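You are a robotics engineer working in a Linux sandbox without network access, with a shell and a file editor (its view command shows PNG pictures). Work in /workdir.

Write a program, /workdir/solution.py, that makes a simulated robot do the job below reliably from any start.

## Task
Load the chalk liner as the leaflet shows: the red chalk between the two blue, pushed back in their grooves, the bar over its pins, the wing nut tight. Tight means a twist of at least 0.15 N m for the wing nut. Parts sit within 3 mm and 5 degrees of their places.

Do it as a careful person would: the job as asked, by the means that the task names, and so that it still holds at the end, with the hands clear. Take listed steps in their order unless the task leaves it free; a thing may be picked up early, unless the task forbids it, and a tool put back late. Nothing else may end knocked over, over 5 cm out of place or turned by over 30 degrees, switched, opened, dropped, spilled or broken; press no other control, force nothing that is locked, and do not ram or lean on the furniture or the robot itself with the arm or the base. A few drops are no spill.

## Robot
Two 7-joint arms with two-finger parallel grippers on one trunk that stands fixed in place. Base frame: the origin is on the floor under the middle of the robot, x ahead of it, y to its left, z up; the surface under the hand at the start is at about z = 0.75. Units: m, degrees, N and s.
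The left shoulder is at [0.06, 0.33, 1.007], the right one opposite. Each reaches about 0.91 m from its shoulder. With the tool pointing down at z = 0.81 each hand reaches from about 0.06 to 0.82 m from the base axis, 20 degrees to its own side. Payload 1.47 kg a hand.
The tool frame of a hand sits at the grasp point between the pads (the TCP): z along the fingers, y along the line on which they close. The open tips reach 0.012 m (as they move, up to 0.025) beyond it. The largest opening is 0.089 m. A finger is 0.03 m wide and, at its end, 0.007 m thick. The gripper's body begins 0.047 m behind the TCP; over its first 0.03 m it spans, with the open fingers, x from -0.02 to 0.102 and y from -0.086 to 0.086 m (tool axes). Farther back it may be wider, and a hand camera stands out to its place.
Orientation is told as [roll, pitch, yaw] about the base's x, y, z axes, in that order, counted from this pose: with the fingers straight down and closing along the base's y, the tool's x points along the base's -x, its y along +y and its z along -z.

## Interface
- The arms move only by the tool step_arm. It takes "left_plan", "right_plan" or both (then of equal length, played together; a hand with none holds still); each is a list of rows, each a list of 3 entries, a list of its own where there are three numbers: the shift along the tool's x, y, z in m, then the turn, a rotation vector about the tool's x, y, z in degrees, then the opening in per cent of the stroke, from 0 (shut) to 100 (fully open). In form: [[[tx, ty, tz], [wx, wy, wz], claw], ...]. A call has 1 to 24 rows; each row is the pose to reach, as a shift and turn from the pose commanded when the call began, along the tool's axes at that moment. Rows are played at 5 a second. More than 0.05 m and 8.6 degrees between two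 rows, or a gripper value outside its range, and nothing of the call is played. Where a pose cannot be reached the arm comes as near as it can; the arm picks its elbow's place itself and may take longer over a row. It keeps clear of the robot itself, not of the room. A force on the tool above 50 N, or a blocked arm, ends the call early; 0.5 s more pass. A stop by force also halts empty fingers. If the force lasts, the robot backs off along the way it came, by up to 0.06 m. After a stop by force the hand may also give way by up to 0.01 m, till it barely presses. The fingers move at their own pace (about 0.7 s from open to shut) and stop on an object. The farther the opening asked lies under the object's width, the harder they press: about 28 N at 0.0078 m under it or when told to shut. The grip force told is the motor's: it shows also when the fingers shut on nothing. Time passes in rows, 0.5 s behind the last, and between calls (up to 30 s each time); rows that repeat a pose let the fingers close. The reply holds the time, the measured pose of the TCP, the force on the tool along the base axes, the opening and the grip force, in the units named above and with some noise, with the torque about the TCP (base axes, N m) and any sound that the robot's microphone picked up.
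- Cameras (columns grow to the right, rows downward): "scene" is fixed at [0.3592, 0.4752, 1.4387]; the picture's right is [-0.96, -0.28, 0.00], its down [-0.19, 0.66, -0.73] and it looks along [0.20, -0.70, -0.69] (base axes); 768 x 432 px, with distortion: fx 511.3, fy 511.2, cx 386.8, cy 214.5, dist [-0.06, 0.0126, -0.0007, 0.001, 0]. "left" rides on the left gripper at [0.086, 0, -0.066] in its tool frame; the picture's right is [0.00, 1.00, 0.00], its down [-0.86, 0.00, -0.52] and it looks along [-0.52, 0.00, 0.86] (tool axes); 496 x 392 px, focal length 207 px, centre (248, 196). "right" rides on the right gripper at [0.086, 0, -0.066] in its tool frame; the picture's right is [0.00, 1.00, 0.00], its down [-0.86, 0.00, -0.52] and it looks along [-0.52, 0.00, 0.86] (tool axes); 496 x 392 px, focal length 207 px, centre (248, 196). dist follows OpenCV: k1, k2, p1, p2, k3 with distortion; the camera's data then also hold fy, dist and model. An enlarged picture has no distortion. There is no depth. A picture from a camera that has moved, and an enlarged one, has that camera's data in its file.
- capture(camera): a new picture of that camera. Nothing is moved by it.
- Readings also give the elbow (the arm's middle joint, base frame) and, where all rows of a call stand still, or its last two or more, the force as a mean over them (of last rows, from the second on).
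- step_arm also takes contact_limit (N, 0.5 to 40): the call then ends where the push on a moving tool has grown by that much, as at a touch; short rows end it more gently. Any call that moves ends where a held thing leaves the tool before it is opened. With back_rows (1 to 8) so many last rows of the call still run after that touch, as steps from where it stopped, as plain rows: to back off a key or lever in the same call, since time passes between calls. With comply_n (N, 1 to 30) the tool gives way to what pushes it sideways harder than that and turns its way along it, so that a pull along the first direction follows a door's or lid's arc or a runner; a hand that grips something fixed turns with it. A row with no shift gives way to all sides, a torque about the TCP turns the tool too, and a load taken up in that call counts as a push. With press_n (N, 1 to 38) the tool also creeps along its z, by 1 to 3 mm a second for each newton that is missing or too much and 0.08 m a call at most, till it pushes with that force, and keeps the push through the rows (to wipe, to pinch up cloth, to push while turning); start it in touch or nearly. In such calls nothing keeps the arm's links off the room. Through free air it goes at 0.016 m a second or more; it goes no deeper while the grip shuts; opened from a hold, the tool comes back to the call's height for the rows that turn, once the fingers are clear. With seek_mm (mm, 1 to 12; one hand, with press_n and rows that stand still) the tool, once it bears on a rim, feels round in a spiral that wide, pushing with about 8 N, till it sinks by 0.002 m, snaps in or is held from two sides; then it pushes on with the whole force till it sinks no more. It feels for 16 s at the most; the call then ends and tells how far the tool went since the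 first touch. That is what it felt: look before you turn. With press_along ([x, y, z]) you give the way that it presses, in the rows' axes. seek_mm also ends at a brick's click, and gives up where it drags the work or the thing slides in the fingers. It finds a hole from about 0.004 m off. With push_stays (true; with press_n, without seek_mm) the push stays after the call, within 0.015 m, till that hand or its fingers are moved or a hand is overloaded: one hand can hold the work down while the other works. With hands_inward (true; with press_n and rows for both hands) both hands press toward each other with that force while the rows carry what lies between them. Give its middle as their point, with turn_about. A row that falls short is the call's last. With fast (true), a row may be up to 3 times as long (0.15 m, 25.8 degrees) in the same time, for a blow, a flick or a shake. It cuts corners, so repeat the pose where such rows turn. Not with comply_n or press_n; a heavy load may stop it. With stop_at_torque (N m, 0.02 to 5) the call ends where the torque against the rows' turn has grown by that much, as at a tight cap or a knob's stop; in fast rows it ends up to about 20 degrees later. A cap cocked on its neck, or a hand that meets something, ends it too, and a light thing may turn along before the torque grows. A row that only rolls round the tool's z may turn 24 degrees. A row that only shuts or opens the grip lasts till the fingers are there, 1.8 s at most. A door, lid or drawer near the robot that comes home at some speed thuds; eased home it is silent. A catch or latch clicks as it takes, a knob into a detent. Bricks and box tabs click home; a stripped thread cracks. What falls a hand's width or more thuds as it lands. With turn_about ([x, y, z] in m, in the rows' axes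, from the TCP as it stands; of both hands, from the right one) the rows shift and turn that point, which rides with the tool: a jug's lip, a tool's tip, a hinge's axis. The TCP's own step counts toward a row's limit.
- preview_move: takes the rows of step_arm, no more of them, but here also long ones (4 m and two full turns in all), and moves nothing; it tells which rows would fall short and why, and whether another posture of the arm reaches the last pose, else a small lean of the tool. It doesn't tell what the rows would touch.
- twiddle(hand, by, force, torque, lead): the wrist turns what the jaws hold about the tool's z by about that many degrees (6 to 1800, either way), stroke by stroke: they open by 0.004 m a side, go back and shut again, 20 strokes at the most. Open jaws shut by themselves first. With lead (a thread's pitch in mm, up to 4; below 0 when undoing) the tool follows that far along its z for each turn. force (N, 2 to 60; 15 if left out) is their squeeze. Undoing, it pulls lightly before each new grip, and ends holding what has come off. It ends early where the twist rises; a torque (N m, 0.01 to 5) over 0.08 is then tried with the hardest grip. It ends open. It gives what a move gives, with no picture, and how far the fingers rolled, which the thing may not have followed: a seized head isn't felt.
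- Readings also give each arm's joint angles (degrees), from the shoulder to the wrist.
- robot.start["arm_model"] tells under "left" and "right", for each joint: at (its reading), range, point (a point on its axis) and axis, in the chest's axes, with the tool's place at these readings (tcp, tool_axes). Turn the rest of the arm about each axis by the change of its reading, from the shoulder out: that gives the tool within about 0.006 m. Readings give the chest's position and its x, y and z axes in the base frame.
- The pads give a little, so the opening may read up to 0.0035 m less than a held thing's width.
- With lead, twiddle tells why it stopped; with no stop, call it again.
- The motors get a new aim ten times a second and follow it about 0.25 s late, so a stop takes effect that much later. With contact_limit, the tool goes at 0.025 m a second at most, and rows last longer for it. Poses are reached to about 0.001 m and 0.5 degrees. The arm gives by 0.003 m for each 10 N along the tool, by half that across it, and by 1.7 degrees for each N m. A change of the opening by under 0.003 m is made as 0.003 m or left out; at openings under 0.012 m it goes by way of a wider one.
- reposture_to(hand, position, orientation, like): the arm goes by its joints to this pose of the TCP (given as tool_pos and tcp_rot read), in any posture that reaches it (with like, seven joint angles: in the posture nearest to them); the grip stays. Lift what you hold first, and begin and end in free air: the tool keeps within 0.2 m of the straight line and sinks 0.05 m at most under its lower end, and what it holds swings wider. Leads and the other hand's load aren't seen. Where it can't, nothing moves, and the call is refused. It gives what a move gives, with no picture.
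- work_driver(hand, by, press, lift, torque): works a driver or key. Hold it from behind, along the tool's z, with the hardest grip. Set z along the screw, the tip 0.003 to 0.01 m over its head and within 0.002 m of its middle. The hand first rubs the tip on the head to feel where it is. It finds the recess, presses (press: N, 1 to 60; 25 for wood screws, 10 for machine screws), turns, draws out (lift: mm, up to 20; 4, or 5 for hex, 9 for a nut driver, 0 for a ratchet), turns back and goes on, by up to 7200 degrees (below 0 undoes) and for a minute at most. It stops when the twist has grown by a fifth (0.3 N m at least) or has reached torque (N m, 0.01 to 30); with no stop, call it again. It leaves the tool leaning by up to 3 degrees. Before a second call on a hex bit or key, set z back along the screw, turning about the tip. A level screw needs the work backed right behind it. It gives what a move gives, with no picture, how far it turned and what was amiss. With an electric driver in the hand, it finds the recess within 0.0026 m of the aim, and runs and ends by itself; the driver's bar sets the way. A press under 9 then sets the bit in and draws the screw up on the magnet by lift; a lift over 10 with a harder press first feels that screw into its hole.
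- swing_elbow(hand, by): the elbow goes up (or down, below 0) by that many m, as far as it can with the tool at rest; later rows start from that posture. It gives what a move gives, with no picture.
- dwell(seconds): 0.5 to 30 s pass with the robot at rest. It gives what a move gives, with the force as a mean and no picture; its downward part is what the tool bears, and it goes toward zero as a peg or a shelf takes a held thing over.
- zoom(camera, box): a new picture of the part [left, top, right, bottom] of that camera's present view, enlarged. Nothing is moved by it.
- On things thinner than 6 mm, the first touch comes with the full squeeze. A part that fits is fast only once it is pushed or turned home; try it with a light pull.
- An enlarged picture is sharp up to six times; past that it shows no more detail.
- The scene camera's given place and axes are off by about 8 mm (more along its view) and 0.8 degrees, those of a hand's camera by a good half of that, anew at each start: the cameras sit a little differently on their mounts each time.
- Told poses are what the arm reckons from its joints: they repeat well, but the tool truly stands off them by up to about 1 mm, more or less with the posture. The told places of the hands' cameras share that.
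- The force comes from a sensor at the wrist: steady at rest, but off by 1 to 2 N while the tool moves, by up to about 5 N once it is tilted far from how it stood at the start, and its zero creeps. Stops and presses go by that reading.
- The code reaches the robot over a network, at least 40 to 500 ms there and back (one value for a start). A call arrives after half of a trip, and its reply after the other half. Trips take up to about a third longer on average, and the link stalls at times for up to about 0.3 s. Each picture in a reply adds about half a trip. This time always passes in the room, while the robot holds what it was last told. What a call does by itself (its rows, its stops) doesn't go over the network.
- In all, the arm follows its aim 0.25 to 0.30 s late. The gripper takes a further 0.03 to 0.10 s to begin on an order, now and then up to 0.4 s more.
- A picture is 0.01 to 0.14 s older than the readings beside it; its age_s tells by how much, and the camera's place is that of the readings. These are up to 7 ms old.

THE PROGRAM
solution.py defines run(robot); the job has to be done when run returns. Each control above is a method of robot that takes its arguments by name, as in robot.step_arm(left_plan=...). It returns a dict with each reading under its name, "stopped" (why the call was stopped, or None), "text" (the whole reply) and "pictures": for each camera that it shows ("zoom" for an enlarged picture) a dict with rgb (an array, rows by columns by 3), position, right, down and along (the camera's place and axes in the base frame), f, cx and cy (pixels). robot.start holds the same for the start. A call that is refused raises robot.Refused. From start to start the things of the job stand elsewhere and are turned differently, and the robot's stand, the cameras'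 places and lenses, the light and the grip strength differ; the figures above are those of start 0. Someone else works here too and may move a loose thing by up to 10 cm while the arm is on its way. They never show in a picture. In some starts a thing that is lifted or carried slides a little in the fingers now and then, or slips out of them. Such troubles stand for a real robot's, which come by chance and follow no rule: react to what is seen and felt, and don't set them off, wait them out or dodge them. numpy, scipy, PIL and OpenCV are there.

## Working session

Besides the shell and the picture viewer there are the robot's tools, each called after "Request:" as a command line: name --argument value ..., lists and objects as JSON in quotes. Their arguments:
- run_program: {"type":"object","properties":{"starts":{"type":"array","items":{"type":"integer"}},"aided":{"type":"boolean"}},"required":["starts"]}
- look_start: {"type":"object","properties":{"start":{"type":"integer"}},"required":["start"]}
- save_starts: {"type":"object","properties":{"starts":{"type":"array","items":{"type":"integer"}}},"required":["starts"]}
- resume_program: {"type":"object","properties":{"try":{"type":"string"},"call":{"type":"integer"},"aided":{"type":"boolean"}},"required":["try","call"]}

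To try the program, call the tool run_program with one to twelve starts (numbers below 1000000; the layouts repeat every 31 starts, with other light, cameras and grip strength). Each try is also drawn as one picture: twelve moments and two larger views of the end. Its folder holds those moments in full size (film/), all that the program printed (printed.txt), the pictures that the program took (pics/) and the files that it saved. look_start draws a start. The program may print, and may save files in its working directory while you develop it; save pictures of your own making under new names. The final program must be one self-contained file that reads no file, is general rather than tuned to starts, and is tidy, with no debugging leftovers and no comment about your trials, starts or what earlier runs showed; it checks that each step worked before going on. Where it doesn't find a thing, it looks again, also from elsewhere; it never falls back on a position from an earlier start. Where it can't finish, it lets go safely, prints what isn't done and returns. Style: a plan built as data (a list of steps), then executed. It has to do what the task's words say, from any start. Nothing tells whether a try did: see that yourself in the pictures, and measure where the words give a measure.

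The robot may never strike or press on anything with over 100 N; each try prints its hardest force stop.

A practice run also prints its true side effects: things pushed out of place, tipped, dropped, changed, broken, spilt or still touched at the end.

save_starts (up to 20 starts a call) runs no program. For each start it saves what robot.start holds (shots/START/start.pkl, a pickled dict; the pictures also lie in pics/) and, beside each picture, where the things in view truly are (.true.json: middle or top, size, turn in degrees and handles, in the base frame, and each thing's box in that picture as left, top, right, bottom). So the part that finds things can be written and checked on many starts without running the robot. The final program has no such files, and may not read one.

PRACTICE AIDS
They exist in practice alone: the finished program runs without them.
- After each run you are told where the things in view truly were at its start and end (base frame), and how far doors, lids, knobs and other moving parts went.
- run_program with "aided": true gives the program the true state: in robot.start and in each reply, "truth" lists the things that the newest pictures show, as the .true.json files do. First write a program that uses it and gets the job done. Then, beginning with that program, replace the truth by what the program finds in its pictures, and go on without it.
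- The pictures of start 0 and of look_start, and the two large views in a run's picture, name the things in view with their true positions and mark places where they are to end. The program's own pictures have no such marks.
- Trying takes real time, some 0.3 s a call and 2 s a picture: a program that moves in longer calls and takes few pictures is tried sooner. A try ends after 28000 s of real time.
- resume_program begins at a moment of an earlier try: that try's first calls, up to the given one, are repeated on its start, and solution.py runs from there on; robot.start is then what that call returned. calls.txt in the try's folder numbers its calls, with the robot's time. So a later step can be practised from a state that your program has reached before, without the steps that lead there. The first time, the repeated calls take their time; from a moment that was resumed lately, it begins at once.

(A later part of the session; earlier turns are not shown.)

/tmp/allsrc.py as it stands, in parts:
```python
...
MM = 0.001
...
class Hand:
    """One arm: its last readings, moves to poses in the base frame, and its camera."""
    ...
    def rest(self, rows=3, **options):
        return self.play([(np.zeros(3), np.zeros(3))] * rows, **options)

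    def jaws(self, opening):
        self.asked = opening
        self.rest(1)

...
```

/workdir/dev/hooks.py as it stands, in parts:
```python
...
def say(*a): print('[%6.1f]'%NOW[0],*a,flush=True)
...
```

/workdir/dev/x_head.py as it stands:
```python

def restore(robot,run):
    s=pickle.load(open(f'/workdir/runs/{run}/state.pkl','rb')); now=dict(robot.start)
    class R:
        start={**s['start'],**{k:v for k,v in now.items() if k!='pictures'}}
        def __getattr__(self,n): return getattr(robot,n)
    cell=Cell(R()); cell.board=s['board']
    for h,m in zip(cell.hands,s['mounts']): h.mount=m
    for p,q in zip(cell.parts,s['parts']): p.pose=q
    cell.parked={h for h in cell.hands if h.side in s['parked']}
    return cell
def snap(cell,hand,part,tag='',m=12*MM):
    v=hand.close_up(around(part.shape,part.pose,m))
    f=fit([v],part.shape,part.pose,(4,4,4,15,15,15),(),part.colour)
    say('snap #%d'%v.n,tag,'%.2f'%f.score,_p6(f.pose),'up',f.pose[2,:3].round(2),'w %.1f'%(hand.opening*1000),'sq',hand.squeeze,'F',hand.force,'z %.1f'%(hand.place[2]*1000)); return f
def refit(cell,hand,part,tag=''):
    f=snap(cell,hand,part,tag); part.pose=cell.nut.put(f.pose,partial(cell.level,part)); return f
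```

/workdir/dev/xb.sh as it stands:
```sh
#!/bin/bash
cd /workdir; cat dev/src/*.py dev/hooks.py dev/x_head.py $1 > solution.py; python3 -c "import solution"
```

View /workdir/pics/a.png

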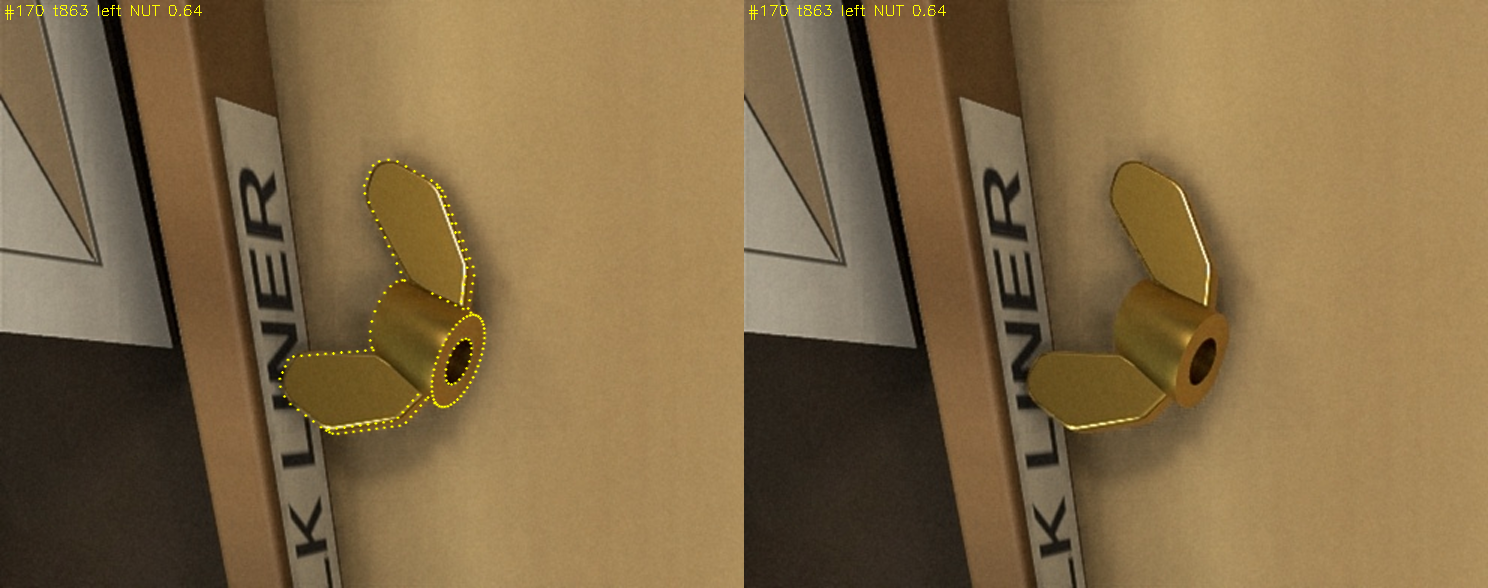

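```bash
cd /workdir && grep -v on_holder runs/030_start18/printed.txt | awk '/\[  92.6\]/,/\[ 150/' | cut -c1-220 | head -40; grep -v on_holder runs/030_start18/printed.txt | awk '/\[ 434.2\]/,/\[ 600/' | grep -v "see holder\|done:\|== \|see blue\|see red\|see bar" | cut -c1-220 | head -60; grep -v on_holder runs/030_start18/printed.txt | head -22 | cut -c1-200
```

```text
[  92.6]   confirm blue chalk #9 True best 0.75 625.8 -285.9 775.9 0.1 -0.1 90.1
[  92.6] pick blue chalk right cost 0.61 w 10.0 tool [ 625.7 -239.9  794.3] z [ 0.  0. -1.] x [ 0. -1.  0.] held 46.0 0.0 18.3 -0.0 179.9 0.0 [-21.  27.  34. 102. -18.  56. 101.]
[  96.6]   see blue chalk #10 True score 0.82 n 137 moved [0.2 0.1 0.1] at 626.0 -285.8 776.0 0.3 -0.3 90.1
[ 100.6]   see blue chalk #11 True score 0.78 n 135 moved [ 0.2 -0.1 -0.1] at 626.3 -285.9 775.9 0.1 -0.1 90.2
  setback: the fingers did not shut on the blue chalk
[ 103.3] == make_safe ()
[ 104.8] == ready_holder ()
[ 109.0]   confirm holder #12 True best 0.75 625.2 -76.2 764.7 -0.6 0.2 0.2
done: the holder found and clear
[ 109.0] == seat_chalk (2,)
[ 111.4]   confirm blue chalk #13 True best 0.76 626.0 -285.7 775.9 0.1 -0.1 90.2
[ 111.4] pick blue chalk right cost 0.61 w 10.0 tool [ 625.8 -239.7  794.3] z [ 0.  0. -1.] x [ 0. -1.  0.] held 46.0 0.0 18.3 -0.0 179.9 0.0 [-21.  28.  35. 101. -18.  57. 101.]
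[ 116.0]   see blue chalk #14 True score 0.81 n 137 moved [ 0.1 -0.4 -0. ] at 626.1 -286.1 775.9 0.1 -0.1 90.2
[ 119.0]   see blue chalk #15 True score 0.77 n 135 moved [ 0.1  0.2 -0. ] at 626.1 -285.8 775.9 0.1 -0.1 90.3
  setback: the fingers did not shut on the blue chalk
[ 121.7] == make_safe ()
[ 123.2] == ready_holder ()
[ 126.3]   confirm holder #16 True best 0.77 625.3 -76.2 764.6 -0.6 0.1 0.2
done: the holder found and clear
[ 126.3] == seat_chalk (2,)
[ 129.5]   confirm blue chalk #17 True best 0.75 625.7 -286.2 775.9 -0.0 0.0 90.3
[ 129.5] pick blue chalk right cost 0.61 w 10.0 tool [ 625.4 -240.2  794.2] z [ 0.  0. -1.] x [ 0.01 -1.    0.  ] held 46.0 0.0 18.3 0.0 -180.0 0.0 [-21.  28.  35. 101. -19.  57. 101.]
[ 133.7]   see blue chalk #18 True score 0.81 n 137 moved [0.3 0.2 0.1] at 626.0 -286.0 776.0 0.3 -0.3 90.3
[ 136.7]   see blue chalk #19 True score 0.77 n 135 moved [ 0.2  0.3 -0. ] at 626.1 -285.7 776.0 0.2 -0.2 90.4
[ 139.8]   held #20 45.3 -0.6 18.7 1.0 178.9 -0.0 score ['0.82', '0.82'] w 9.6 [-17.  34.  30. 102. -22.  50. 113.]
[ 148.2]   see holder #21 score 0.79 n 512 moved [-0.9  0.1 -0.2] at 624.4 -76.1 764.4 -0.5 0.1 0.2
[ 148.2]   held #21 45.7 -0.3 19.2 1.0 178.3 -0.0 score ['0.72', '0.71'] w 9.6 [-28.  55.  58.  87. -49.  66. -50.]
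[ 151.9]   see holder #22 score 0.77 n 505 moved [ 0.2  0.  -0. ] at 624.6 -76.1 764.4 -0.5 0.1 0.1
[ 151.9]   held #22 45.6 -0.2 17.5 -0.7 -179.5 -0.0 score ['0.75', '0.75'] w 9.6 [-29.  57.  59.  87. -50.  66. -49.]
[ 154.3]   see holder #23 score 0.75 n 470 moved [-0.4 -0.1  0. ] at 624.3 -76.1 764.4 -0.5 0.0 0.1
[ 154.3]   held #23 45.6 -0.2 17.2 -0.5 -178.9 -0.0 score ['0.76', '0.76'] w 9.6 [-27.  56.  58.  86. -51.  67. -49.]
[ 158.6]   lower ended -0.1 above
[ 158.6]   see holder #24 score 0.78 n 407 moved [0.4 0.1 0.3] at 624.6 -76.1 764.7 -0.5 0.0 0.2
[ 158.6]   held #24 45.5 -0.2 16.9 -0.5 -178.6 -0.0 score ['0.75', '0.75'] w 9.6 [-26.  56.  57.  86. -52.  66. -48.]
[ 166.1]   see holder #25 score 0.72 n 644 moved [-0.3 -0.1 -0.4] at 624.4 -76.2 764.2 -0.5 -0.1 0.4
[ 166.1]   see blue chalk #25 True score 0.73 n 136 moved [ 0.1 -1.8 -0. ] at 660.0 -138.9 779.2 -0.2 -0.2 -90.1
done: a blue chalk back in the far groove
[ 166.1] == seat_chalk (1,)
[ 169.1]   confirm red chalk #26 True best 0.87 580.3 -286.0 776.0 0.0 -0.0 90.0
[ 169.1] pick red chalk right cost 0.61 w 10.0 tool [ 580.3 -240.   794.3] z [ 0.  0. -1.] x [ 0. -1.  0.] held 46.0 0.0 18.3 -0.0 179.9 0.0 [-63.  33.  72. 115. -36.  59. -34.]
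[ 434.2]   held #79 -17.2 -0.1 21.6 -67.9 70.2 -66.8 score ['0.64', '0.64'] w 34.8 [ -4.  24.  33. 125. -63.  26. 172.]
[ 434.2] put_down 464.7 -13.6 753.4 22.0 0.0 0.2 tool z [-0.04 -0.92 -0.38] x [ 0.01 -0.38  0.93] wrist_at 37
[ 443.0]   held #80 -18.1 -0.4 22.1 -65.8 68.4 -64.4 score ['0.73', '0.73'] w 34.8 [-59. 102.  70. 128. -62.  24. -54.]
[ 446.9] STOP left stopped in row 5 (left hand): the force on the tool changed by as much as was asked; the commanded pose now li at [465.7   1.  776.7] F [0.6 0.4 1.9] M [ 0.12  0.   -0.05]
[ 454.4]   confirm wing nut #81 True best 0.63 467.4 -9.5 751.0 0.0 -0.1 0.4
[ 454.4] pick wing nut left cost 0.00 w 2.8 tool [467.4  -9.5 785.7] z [-0.  0. -1.] x [-1.   -0.01  0.  ] held -0.0 -0.0 34.7 -0.0 179.9 0.0 [-30.  50.  80. 112. -54.  69. -28.]
[ 459.3]   see wing nut #82 True score 0.63 n 178 moved [-1.1  0.2  0.1] at 466.4 -9.3 751.1 0.0 0.1 0.5
[ 462.4]   see wing nut #83 True score 0.68 n 185 moved [-0.6  0.1  0. ] at 465.8 -9.2 751.1 -0.0 -0.1 0.9
[ 465.4]   held #84 1.5 -0.6 32.8 -0.8 179.9 0.1 score ['0.59'] w 2.9 [-22.  64.  79. 109. -68.  72. -99.]
[ 467.1] STOP left stopped in row 2 (left hand): the held thing left the tool; the commanded pose is now the measured one at [466.3  -8.9 826.6] F [ 0.  -0.2 -0.1] M [0.04 0.01 0.  ]
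  setback: the left hand was stopped: stopped in row 2 (left hand): the held thing left the tool; the commanded pose is now the measured one
[ 475.5]   confirm wing nut #86 True best 0.54 466.6 -11.1 751.0 0.0 0.0 1.6
[ 481.3]   confirm holder #87 True best 0.70 625.7 -75.6 764.0 -0.0 -0.1 1.1
[ 496.3]   confirm wing nut #96 True best 0.61 467.5 -10.2 751.0 -0.0 0.0 1.5
[ 496.3] pick wing nut left cost 0.00 w 2.8 tool [467.5 -10.2 785.6] z [ 0. -0. -1.] x [-1.   -0.03  0.  ] held 0.0 0.0 34.7 -0.0 -180.0 0.0 [-32.  47.  81. 116. -53.  66.  -7.]
[ 501.0]   see wing nut #97 True score 0.62 n 178 moved [-2.   0.1  0.1] at 465.5 -10.1 751.1 -0.0 0.2 1.7
[ 504.1]   see wing nut #98 True score 0.68 n 187 moved [-0.3  0.   0.1] at 465.2 -10.1 751.1 0.1 -0.1 1.8
[ 507.2] STOP left stopped in row 4 (left hand): the held thing left the tool; the commanded pose is now the measured one at [465.7 -10.3 800.8] F [-0.1 -0.2 -0.1] M [0.04 0.   0.  ]
  setback: the wing nut does not come up
[ 511.4]   confirm wing nut #99 True best 0.55 466.1 -12.0 751.0 -0.0 0.0 2.7
[ 517.1]   confirm holder #100 True best 0.72 625.5 -76.3 764.0 -0.1 -0.2 1.0
[ 532.3]   confirm wing nut #109 True best 0.61 466.5 -10.9 751.0 0.0 0.0 2.6
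[ 532.3] pick wing nut left cost 0.00 w 2.8 tool [466.5 -11.  785.7] z [-0.  0. -1.] x [-1.   -0.05  0.  ] held 0.0 0.0 34.7 0.0 -180.0 0.0 [-32.  49.  82. 116. -55.  68.  -6.]
[ 537.0]   see wing nut #110 False score 0.03 n 207 moved [0. 0. 0.] at 466.5 -10.9 751.0 0.0 0.0 2.6
  setback: the wing nut is no longer where it was
[ 540.7]   confirm holder #111 True best 0.68 624.2 -77.0 763.7 0.2 -0.0 1.0
[ 556.2]   confirm wing nut #120 False best 0.01 466.5 -10.9 751.0 0.0 0.0 2.6
[ 562.8]   confirm wing nut #122 True best 0.56 483.3 -64.3 751.0 -0.3 -0.1 11.7
[ 562.8] pick wing nut left cost 0.00 w 2.8 tool [483.3 -64.2 785.7] z [ 0. -0. -1.] x [-0.98 -0.2   0.  ] held -0.0 -0.0 34.7 -0.0 179.9 -0.0 [-17.  48.  74. 107. -50.  68.  36.]
[ 571.9]   see wing nut #123 True score 0.71 n 206 moved [-2.  -0.9  0. ] at 481.3 -65.3 751.0 -0.2 0.1 11.8
[ 574.9]   see wing nut #124 True score 0.67 n 187 moved [0.  0.  0.1] at 481.4 -65.3 751.1 0.1 -0.0 11.9
[ 578.0]   held #125 0.6 -0.6 33.7 -0.9 179.9 0.1 score ['0.67'] w 2.9 [-11.  69.  78.  96. -70.  76. -88.]
[ 588.5]   held #126 0.6 -0.6 34.4 -0.8 179.9 0.0 score ['0.68', '0.41'] w 2.9 [ 19.  65.  45.  46. -41.  80. 117.]
[ 591.0]   held #127 0.6 -0.6 33.5 -0.9 179.9 -0.1 score ['0.67', '0.44'] w 2.9 [ 18.  65.  45.  48. -40.  79. 117.]
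[ 595.6]     play [0. 0. 0.] z 837.2 F [-0.01 -0.07 -0.1 ]
[ 597.1] STOP left stopped in row 4 (left hand): the force on the tool changed by as much as was asked; the commanded pose now li at [624.1 -89.3 834.5] F [-0.1 -0.3  0.2] M [ 0.01 -0.02  0.  ]
[ 597.1]   lower ended 7.1 above
[ 598.8]   spin 50 {'press_n': 4, 'stop_at_torque': 0.12} wrist -117 -> -68 moved [-0.4  0.5  0. ] z 834.5 F [0.3 0.3 3.9] M [ 0.04 -0.02  0.01] w 2.9
[ 600.3]     play [-0. -0. -1.] z 834.5 F [-0.26  1.08  3.16]
[   0.0] == find_board ()
done: the board found
[   0.0] == prepare ('left',)
[   7.6]   reposture right [51.4, -27.0, -64.0, 119.8, -24.9, 74.3, -92.8] -> [-111.9, 48.9, 112.3, 117.3, -44.0, 87.2, -77.1]
[  14.2]   spin -90 {} wrist 136 -> 50 moved [ 0.2  0.2 -0.4] z 932.0 F [-0.1 -0.1 -0.2] M [ 0.01 -0.01  0.  ] w 88.8
[  17.4]   spin -90 {} wrist 50 -> -35 moved [-0.4 -0.4  0.4] z 932.3 F [ 0.3  0.4 -0.4] M [-0.06  0.04  0.  ] w 88.8
[  20.6]   spin -90 {} wrist -35 -> -121 moved [ 0.4  0.5 -1. ] z 931.2 F [0.2 0.  0.2] M [0.01 0.03 0.  ] w 88.8
[  28.4] STOP left stopped in row 12 (left hand): the force on the tool changed by as much as was asked; the commanded pose now l at [474.  -76.  774.2] F [ 0.1 -0.1  0.3] M [0.03 0.02 0.  ]
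done: the left hand calibrated
[  29.5] == prepare ('right',)
[  62.7]   reposture left [52.5, -27.5, -64.5, 119.3, -25.5, 75.1, -92.4] -> [-111.5, 49.4, 112.3, 117.2, -44.6, 87.7, -77.1]
[  70.5]   spin 90 {} wrist -111 -> -26 moved [-0.5 -0.2 -1.2] z 930.3 F [0.4 0.4 0.1] M [-0.04  0.07  0.01] w 88.8
[  73.7]   spin 90 {} wrist -26 -> 57 moved [-0.1  0.7  0.8] z 931.1 F [0.6 0.4 0.1] M [-0.04  0.08  0.01] w 88.8
[  76.9]   spin 90 {} wrist 57 -> 141 moved [-0.4 -0.1  0. ] z 931.0 F [ 0.5 -0.1  0.2] M [0.02 0.07 0.01] w 88.8
[  84.5] STOP right stopped in row 12 (right hand): the force on the tool changed by as much as was asked; the commanded pose now  at [474.5 -76.1 775.2] F [0.1 0.  0.8] M [-0.03  0.01  0.  ]
done: the right hand calibrated
[  85.7] == ready_holder ()
[  89.5]   confirm holder #8 True best 0.75 625.1 -76.2 764.7 -0.6 0.1 0.3
done: the holder found and clear
[  89.5] == seat_chalk (2,)
[  92.6]   confirm blue chalk #9 True best 0.75 625.8 -285.9 775.9 0.1 -0.1 90.1
[  92.6] pick blue chalk right cost 0.61 w 10.0 tool [ 625.7 -239.9  794.3] z [ 0.  0. -1.] x [ 0. -1.  0.] held 46.0 0.0 18.3 -0.0 179.9 0.0 [-21.  27.  34. 102. -18.  56. 101.]
```

```bash
cd /workdir && awk '$2>99 && $2<105' runs/030_start18/calls.txt; cat > dev/x6.py <<'E'
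def _run(robot):
    print(robot.start['text'][:1500])
    h=Hand(robot,'right'); h.asked=6*MM
    for k in range(3):
        h.rest(1); say(h.opening,h.squeeze)
    for w in (5,4,3,2,0):
        h.jaws(w*MM); say(w,h.opening,h.squeeze)
E
dev/xb.sh dev/x6.py
```

```text
49 100.6 s step_arm
50 100.8 s zoom
51 102.1 s step_arm
52 103.3 s step_arm
53 104.8 s step_arm
```

Request:
resume_program --try "030_start18" --call 51 --aided true

```text
start 18: the program ran to its end; ended at 120 s after 8 calls; force stops 0; side effects: liner chalk is still touched; picture: runs/031_start18/film.png
truly, at the start (base frame, m): blue chalk middle [0.626, -0.285, 0.775], turned -90.0 degrees; red chalk middle [0.581, -0.285, 0.775], turned -90.0 degrees; blue chalk middle [0.671, -0.285, 0.775], turned -90.0 degrees; clamp bar middle [0.62, 0.12, 0.774], turned 180.0 degrees; wing nut middle [0.7, 0.139, 0.768], turned -72.0 degrees; liner holder middle [0.625, -0.058, 0.781], turned 180.0 degrees; liner parts board middle [0.645, -0.08, 0.764], turned -90.0 degrees; index card middle [0.71, 0.32, 0.751], turned -87.0 degrees; stationery drawer middle [0.414, 0.0, 0.637], slid to 0.0 (shut 0.0, open 0.27); liner leaflet middle [0.868, -0.078, 0.883], turned -89.0 degrees; rubber stamp middle [0.81, 0.33, 0.789], turned -85.0 degrees
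truly, at the end (base frame, m): blue chalk middle [0.626, -0.285, 0.775], turned -90.0 degrees; red chalk middle [0.581, -0.285, 0.775], turned -90.0 degrees; blue chalk middle [0.671, -0.285, 0.775], turned -90.0 degrees; clamp bar middle [0.62, 0.12, 0.774], turned 180.0 degrees; wing nut middle [0.7, 0.137, 0.768], turned -72.0 degrees; liner holder middle [0.625, -0.058, 0.781], turned 180.0 degrees; liner parts board middle [0.645, -0.08, 0.764], turned -90.0 degrees; liner leaflet middle [0.868, -0.078, 0.883], turned -89.0 degrees; white-clipped folder middle [0.795, -0.545, 0.763], turned -98.0 degrees; stationery drawer middle [0.414, 0.0, 0.637], slid to 0.0 (shut 0.0, open 0.27); white-clipped folder cover middle [0.789, -0.558, 0.766], turned to -0.0 degrees (shut 0.0, open 182.0); index card middle [0.71, 0.32, 0.751], turned -87.0 degrees; document envelope middle [1.044, -0.284, 0.935], turned -88.0 degrees
truly, parts that move: stationery drawer slides from 0 (shut) to 270 (open) mm: 0 at the start, 0 to 0 on the way, 0 at the end; manila folder cover turns from 0 (shut) to 182 (open) degrees: -0 at the start, -0 to -0 on the way, -0 at the end; white-clipped folder cover turns from 0 (shut) to 182 (open) degrees: -0 at the start, -0 to -0 on the way, -0 at the end; navy folder cover turns from 0 (shut) to 182 (open) degrees: -0 at the start, -0 to -0 on the way, -0 at the end
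time: 102.1
left_tool_pos: [0.4502, 0.5002, 1.007]
left_tcp_rot: [0.1, 0.0, 89.8]
left_contact_force: [0.1, -0.1, 0.0]
left_mean force: [0.02, -0.15, 0.04]
left_moment: [0.0, 0.01, 0.0]
left_width: 0.0
left_gripper_force: 10.4
left_joint angles: [-111.4, 49.3, 112.3, 117.1, -44.6, 87.7, -77.1]
left_elbow: [0.0291, 0.542, 1.2129]
right_tool_pos: [0.6255, -0.2399, 0.7946]
right_tcp_rot: [0.0, -0.4, 90.1]
right_contact_force: [0.2, 0.4, 0.2]
right_mean force: [0.22, 0.41, 0.17]
right_moment: [-0.05, 0.05, -0.01]
right_width: 0.0096
right_gripper_force: 4.9
right_joint angles: [-17.0, 35.9, 29.7, 102.3, -22.5, 47.8, 113.3]
right_elbow: [0.267, -0.366, 1.2179]
right joints allow a turn about the tool's z of: [110.0, -310.0]
chest position: [-0.0, 0.0, 1.0071]
chest axes: [[1.0, 0.0, 0.0], [0.0, 1.0, 0.0], [0.0, 0.0, 1.0]]
[ 103.1] 0.0096 5.2
[ 104.0] 0.0096 4.8
[ 104.9] 0.0096 4.7
[ 110.7] 5 0.0096 5.1
[ 116.4] 4 0.0096 5.4
[ 117.8] 3 0.0096 19.5
[ 118.8] 2 0.0096 20.4
[ 119.7] 0 0.0096 19.5
```

```bash
cd /workdir && grep -n -A32 "^def drag" /tmp/src_020/f_handle.py; grep -v on_holder runs/030_start14/printed.txt | awk '/\[ 353.3\]/,/\[ 412/' | grep -v "see holder\|done:\|== \|see blue\|see red\|see bar" | cut -c1-220; grep -h "drag" -A6 runs/02[0-5]*/printed.txt | cut -c1-200 | head -40
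```

```text
155:def drag(cell, part):
156-    """Draws a part that cannot be taken toward the robot, under the shut fingertips."""
157-    top = np.r_[part.place[:2], apply(part.pose, part.shape.points)[:, 2].max()]
158-    for tilt, yaw, hand in product((0, 15, 30, 42), (90, -90), cell.hands):
159-        tool = frame(top, cell.board[:3, :3]) @ turn(y=-tilt) @ turn(z=yaw) @ DOWN @ shift(z=-tip_reach(0))
160-        if hand.can(raised(tool, HOVER)) and hand.can(tool) and cell.room(raised(tool, 3 * MM), 0, part) > MM:
161-            hand.asked = 0
162-            cell.travel(hand, raised(tool, HOVER))
163-            hand.feel(raised(tool, -8 * MM), 3)
164-            way = hand.pose[:3, :3].T @ cell.board[:3, 0] * -35 * MM
165-            hand.play([(way * k / 10, np.zeros(3)) for k in range(1, 11)], press_n=3,
166-                      press_along=[float(v) for v in -hand.pose[2, :3]])
167-            hand.go(raised(hand.pose, HOVER), 5 * MM)
168-            return
169-    raise Setback(f"the {part.name} lies where no hand can take it")
170-
171-
172-def set_aside(cell, part, seats=(), suits=None):
173-    """Moves the part to the table, to where it can be taken for one of the seats.
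174-
175-    A nut that lies on its side is stood up there, if need be after being laid the right way round.
176-    """
177-    def with_sequel(poses, goals, suits):
178-        return list(islice((pose for pose in poses if not goals or plan(cell, part, pose, goals, suits)), 16))
179-
180-    if part is cell.nut and part.pose[2, 2] < 0.7:
181-        standing = lay_bys(cell, part, [turn(x=lean) for lean in (NUT_LEAN, -NUT_LEAN)])
182-        lying = lay_bys(cell, part, [turn(*swing(up * (1, side, 1), Z)) for up in Nut.ups[1:3] for side in (1, -1)])
183-        move = (plan(cell, part, part.pose, standing, tips_only)
184-                or plan(cell, part, part.pose, with_sequel(lying, standing, tips_only), tips_only))
185-    else:
186-        move = plan(cell, part, part.pose, with_sequel(lay_bys(cell, part, [np.eye(4)]), seats, suits))
187-    if move:
[ 353.3]   confirm wing nut #48 True best 0.62 817.3 59.9 768.9 86.5 45.8 67.6
[ 353.3] scoop wing nut
[ 353.3] pick wing nut left cost 5.32 w 32.1 tool [818.5  54.2 792. ] z [ 0.58  0.1  -0.81] x [0.8  0.14 0.59] held -13.7 -5.9 18.6 -54.5 27.5 -53.9 [ -7.  71.  70.  45. -63.  90. -45.]
[ 364.3]   see wing nut #49 True score 0.66 n 196 moved [-1.1 -2.1 -0. ] at 816.1 57.9 768.9 86.3 45.8 67.7
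[ 369.5]   see wing nut #50 True score 0.69 n 196 moved [0.1 0.3 0.1] at 816.2 58.2 769.0 86.2 45.8 67.5
  setback: the fingers did not shut on the wing nut
[ 385.4]   confirm holder #51 True best 0.75 724.3 -123.3 763.5 -0.3 0.0 -0.0
[ 411.8]   confirm wing nut #60 True best 0.66 826.5 56.6 768.9 87.5 42.1 64.3
[ 411.8] scoop wing nut
  setback: the wing nut lies where no hand can take it
[ 426.9]   confirm holder #61 True best 0.75 723.9 -123.2 763.4 -0.2 0.0 -0.0
[ 452.3]   confirm wing nut #70 True best 0.65 826.4 56.8 768.9 87.5 42.0 64.3
[ 452.3] scoop wing nut
  setback: the wing nut lies where no hand can take it
[ 467.6]   confirm holder #71 True best 0.75 724.2 -123.3 763.5 -0.3 -0.0 -0.0
[ 495.2]   confirm wing nut #80 True best 0.64 826.4 56.6 768.9 87.5 42.0 64.3
[ 495.2] scoop wing nut
  setback: the wing nut lies where no hand can take it
[ 510.9]   confirm holder #81 True best 0.75 724.2 -123.5 763.5 -0.3 0.0 -0.0
[ 536.7]   confirm wing nut #90 True best 0.65 826.4 56.6 768.9 87.4 42.1 64.4
[ 536.7] scoop wing nut
  setback: the wing nut lies where no hand can take it
[ 551.0]   confirm holder #91 True best 0.76 724.3 -123.4 763.6 -0.3 -0.0 -0.0
[ 576.1]   confirm wing nut #100 True best 0.65 826.9 57.3 768.9 87.6 42.0 64.3
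[ 576.1] scoop wing nut
  setback: the wing nut lies where no hand can take it
[ 590.2]   confirm holder #101 True best 0.75 724.4 -123.6 763.5 -0.3 -0.1 -0.1
[ 615.0]   confirm wing nut #110 True best 0.65 826.5 56.8 768.9 87.6 42.0 64.3
[ 615.0] scoop wing nut
  setback: the wing nut lies where no hand can take it
[ 629.1]   confirm holder #111 True best 0.74 723.9 -123.2 763.4 -0.2 0.0 -0.0
[ 656.0]   confirm wing nut #120 True best 0.67 826.3 56.7 768.9 87.4 42.1 64.4
[ 656.0] scoop wing nut
  setback: the wing nut lies where no hand can take it
[ 670.6]   confirm holder #121 True best 0.75 724.1 -123.3 763.4 -0.2 -0.0 0.0
[ 697.0]   confirm wing nut #130 True best 0.65 826.6 56.7 768.9 87.5 42.1 64.3
[ 697.0] scoop wing nut
  setback: the wing nut lies where no hand can take it
[ 711.8]   confirm holder #131 True best 0.75 724.0 -123.5 763.4 -0.2 -0.0 -0.0
[ 738.2]   confirm wing nut #140 True best 0.66 826.6 56.7 768.9 87.5 42.0 64.3
[ 738.2] scoop wing nut
  setback: the wing nut lies where no hand can take it
[ 754.6]   confirm holder #141 True best 0.75 724.0 -123.5 763.5 -0.3 0.0 -0.0
[ 779.6]   confirm wing nut #150 True best 0.65 826.6 56.6 768.9 87.5 42.0 64.3
[ 779.6] scoop wing nut
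  setback: the wing nut lies where no hand can take it
[ 794.8]   confirm holder #151 True best 0.75 724.2 -123.1 763.4 -0.2 -0.0 0.0
[ 817.8]   reposture right [-127.6, 27.5, 115.3, 119.6, -25.3, 74.7, -92.8] -> [-112.0, 49.0, 112.5, 117.5, -44.5, 87.3, -77.1]
[ 821.4]   confirm wing nut #160 True best 0.67 826.7 56.7 769.0 87.5 42.0 64.3
[ 821.4] scoop wing nut
  setback: the wing nut lies where no hand can take it
[ 836.0]   confirm holder #161 True best 0.75 724.2 -123.5 763.5 -0.3 -0.0 -0.0
[ 863.2]   confirm wing nut #170 True best 0.64 826.3 56.3 768.9 87.4 42.1 64.4
[ 863.2] scoop wing nut
  setback: the wing nut lies where no hand can take it
NOT DONE: the wing nut on its thread; the wing nut run down; the chalks right back before they are clamped; the wing nut tight; every part seen in its place; the hands clear
[ 324.9] drag wing nut
[ 341.9] STOP left stopped in row 13 (left hand): the force on the tool changed by as much as was asked; the commanded pose now l at [665.  193.7 798.1] F [-0.3  0.4  0.7] M [-0.04 -0.01 -0.01]
[ 348.2]   confirm wing nut #64 True best 0.75 668.2 189.2 772.0 73.2 -111.6 -64.1
[ 348.2] drag wing nut
[ 364.8] STOP left stopped in row 13 (left hand): the force on the tool changed by as much as was asked; the commanded pose now l at [661.2 192.3 801.2] F [0.  0.1 0.3] M [-0.02 -0.01 -0.02]
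[ 371.7]   confirm wing nut #65 True best 0.76 667.5 189.3 772.0 72.4 -112.3 -64.6
[ 371.7] drag wing nut
[ 388.4] STOP left stopped in row 13 (left hand): the force on the tool changed by as much as was asked; the commanded pose now l at [661.2 191.8 801.1] F [0.1 0.1 1.3] M [-0.07 -0.03 -0.01]
[ 395.2]   confirm wing nut #66 True best 0.76 667.6 189.4 772.0 72.5 -112.3 -64.5
[ 395.2] drag wing nut
[ 412.0] STOP left stopped in row 13 (left hand): the force on the tool changed by as much as was asked; the commanded pose now l at [661.3 191.6 801. ] F [-0.2  0.2  0.9] M [-0.05 -0.06 -0.01]
[ 418.5]   confirm wing nut #67 True best 0.76 667.4 189.2 772.0 72.4 -112.5 -64.8
[ 418.5] drag wing nut
[ 435.3] STOP left stopped in row 13 (left hand): the force on the tool changed by as much as was asked; the commanded pose now l at [661.5 191.9 801.1] F [-0.3  0.   1.5] M [-0.02 -0.08 -0.02]
  setback: the wing nut could not be taken so as to fit
[ 439.2] == make_safe ()
[ 440.8] == ready_holder ()
[ 443.4]   confirm holder #68 True best 0.76 576.2 -23.6 763.1 -0.0 -0.1 0.1
[ 443.4]   on_holder bar [-0.18  0.39 -0.07] 0.4
--
[ 459.2] drag wing nut
[ 476.4] STOP left stopped in row 13 (left hand): the force on the tool changed by as much as was asked; the commanded pose now l at [660.7 192.3 801.3] F [-0.1  0.   1.2] M [-0.03 -0.05 -0.01]
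[ 482.8]   confirm wing nut #78 True best 0.75 667.4 189.4 772.0 72.9 -111.9 -64.5
[ 482.8] drag wing nut
[ 500.1] STOP left stopped in row 13 (left hand): the force on the tool changed by as much as was asked; the commanded pose now l at [660.5 192.1 801.1] F [0.  0.1 1.3] M [-0.03 -0.03 -0.02]
[ 506.1]   confirm wing nut #79 True best 0.76 667.2 189.2 772.0 72.8 -112.1 -64.5
[ 506.1] drag wing nut
[ 523.4] STOP left stopped in row 13 (left hand): the force on the tool changed by as much as was asked; the commanded pose now l at [661.2 192.2 800.5] F [-0.1  0.3 -0.1] M [-0.02 -0.02 -0.01]
[ 530.0]   confirm wing nut #80 True best 0.66 673.8 189.1 766.6 44.6 -89.2 -74.9
[ 530.0] drag wing nut
[ 545.6] STOP left stopped in row 12 (left hand): the force on the tool changed by as much as was asked; the commanded pose now l at [666.  192.  798.1] F [-0.2  0.1  0.4] M [-0.01 -0.01 -0.01]
[ 551.7]   confirm wing nut #81 True best 0.76 669.3 188.6 772.0 70.6 -114.1 -65.7
[ 551.7] drag wing nut
[ 568.7] STOP left stopped in row 13 (left hand): the force on the tool changed by as much as was asked; the commanded pose now l at [663.2 191.6 801.2] F [-0.3  0.   1.1] M [-0.03 -0.07 -0.02]
  setback: the wing nut could not be taken so as to fit
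[ 572.5] == make_safe ()
[ 574.1] == ready_holder ()
[ 576.0]   confirm holder #82 True best 0.75 576.4 -23.6 763.1 -0.1 -0.1 0.1
[ 576.0]   on_holder bar [-0.19  0.24  0.12] 0.4
--
```

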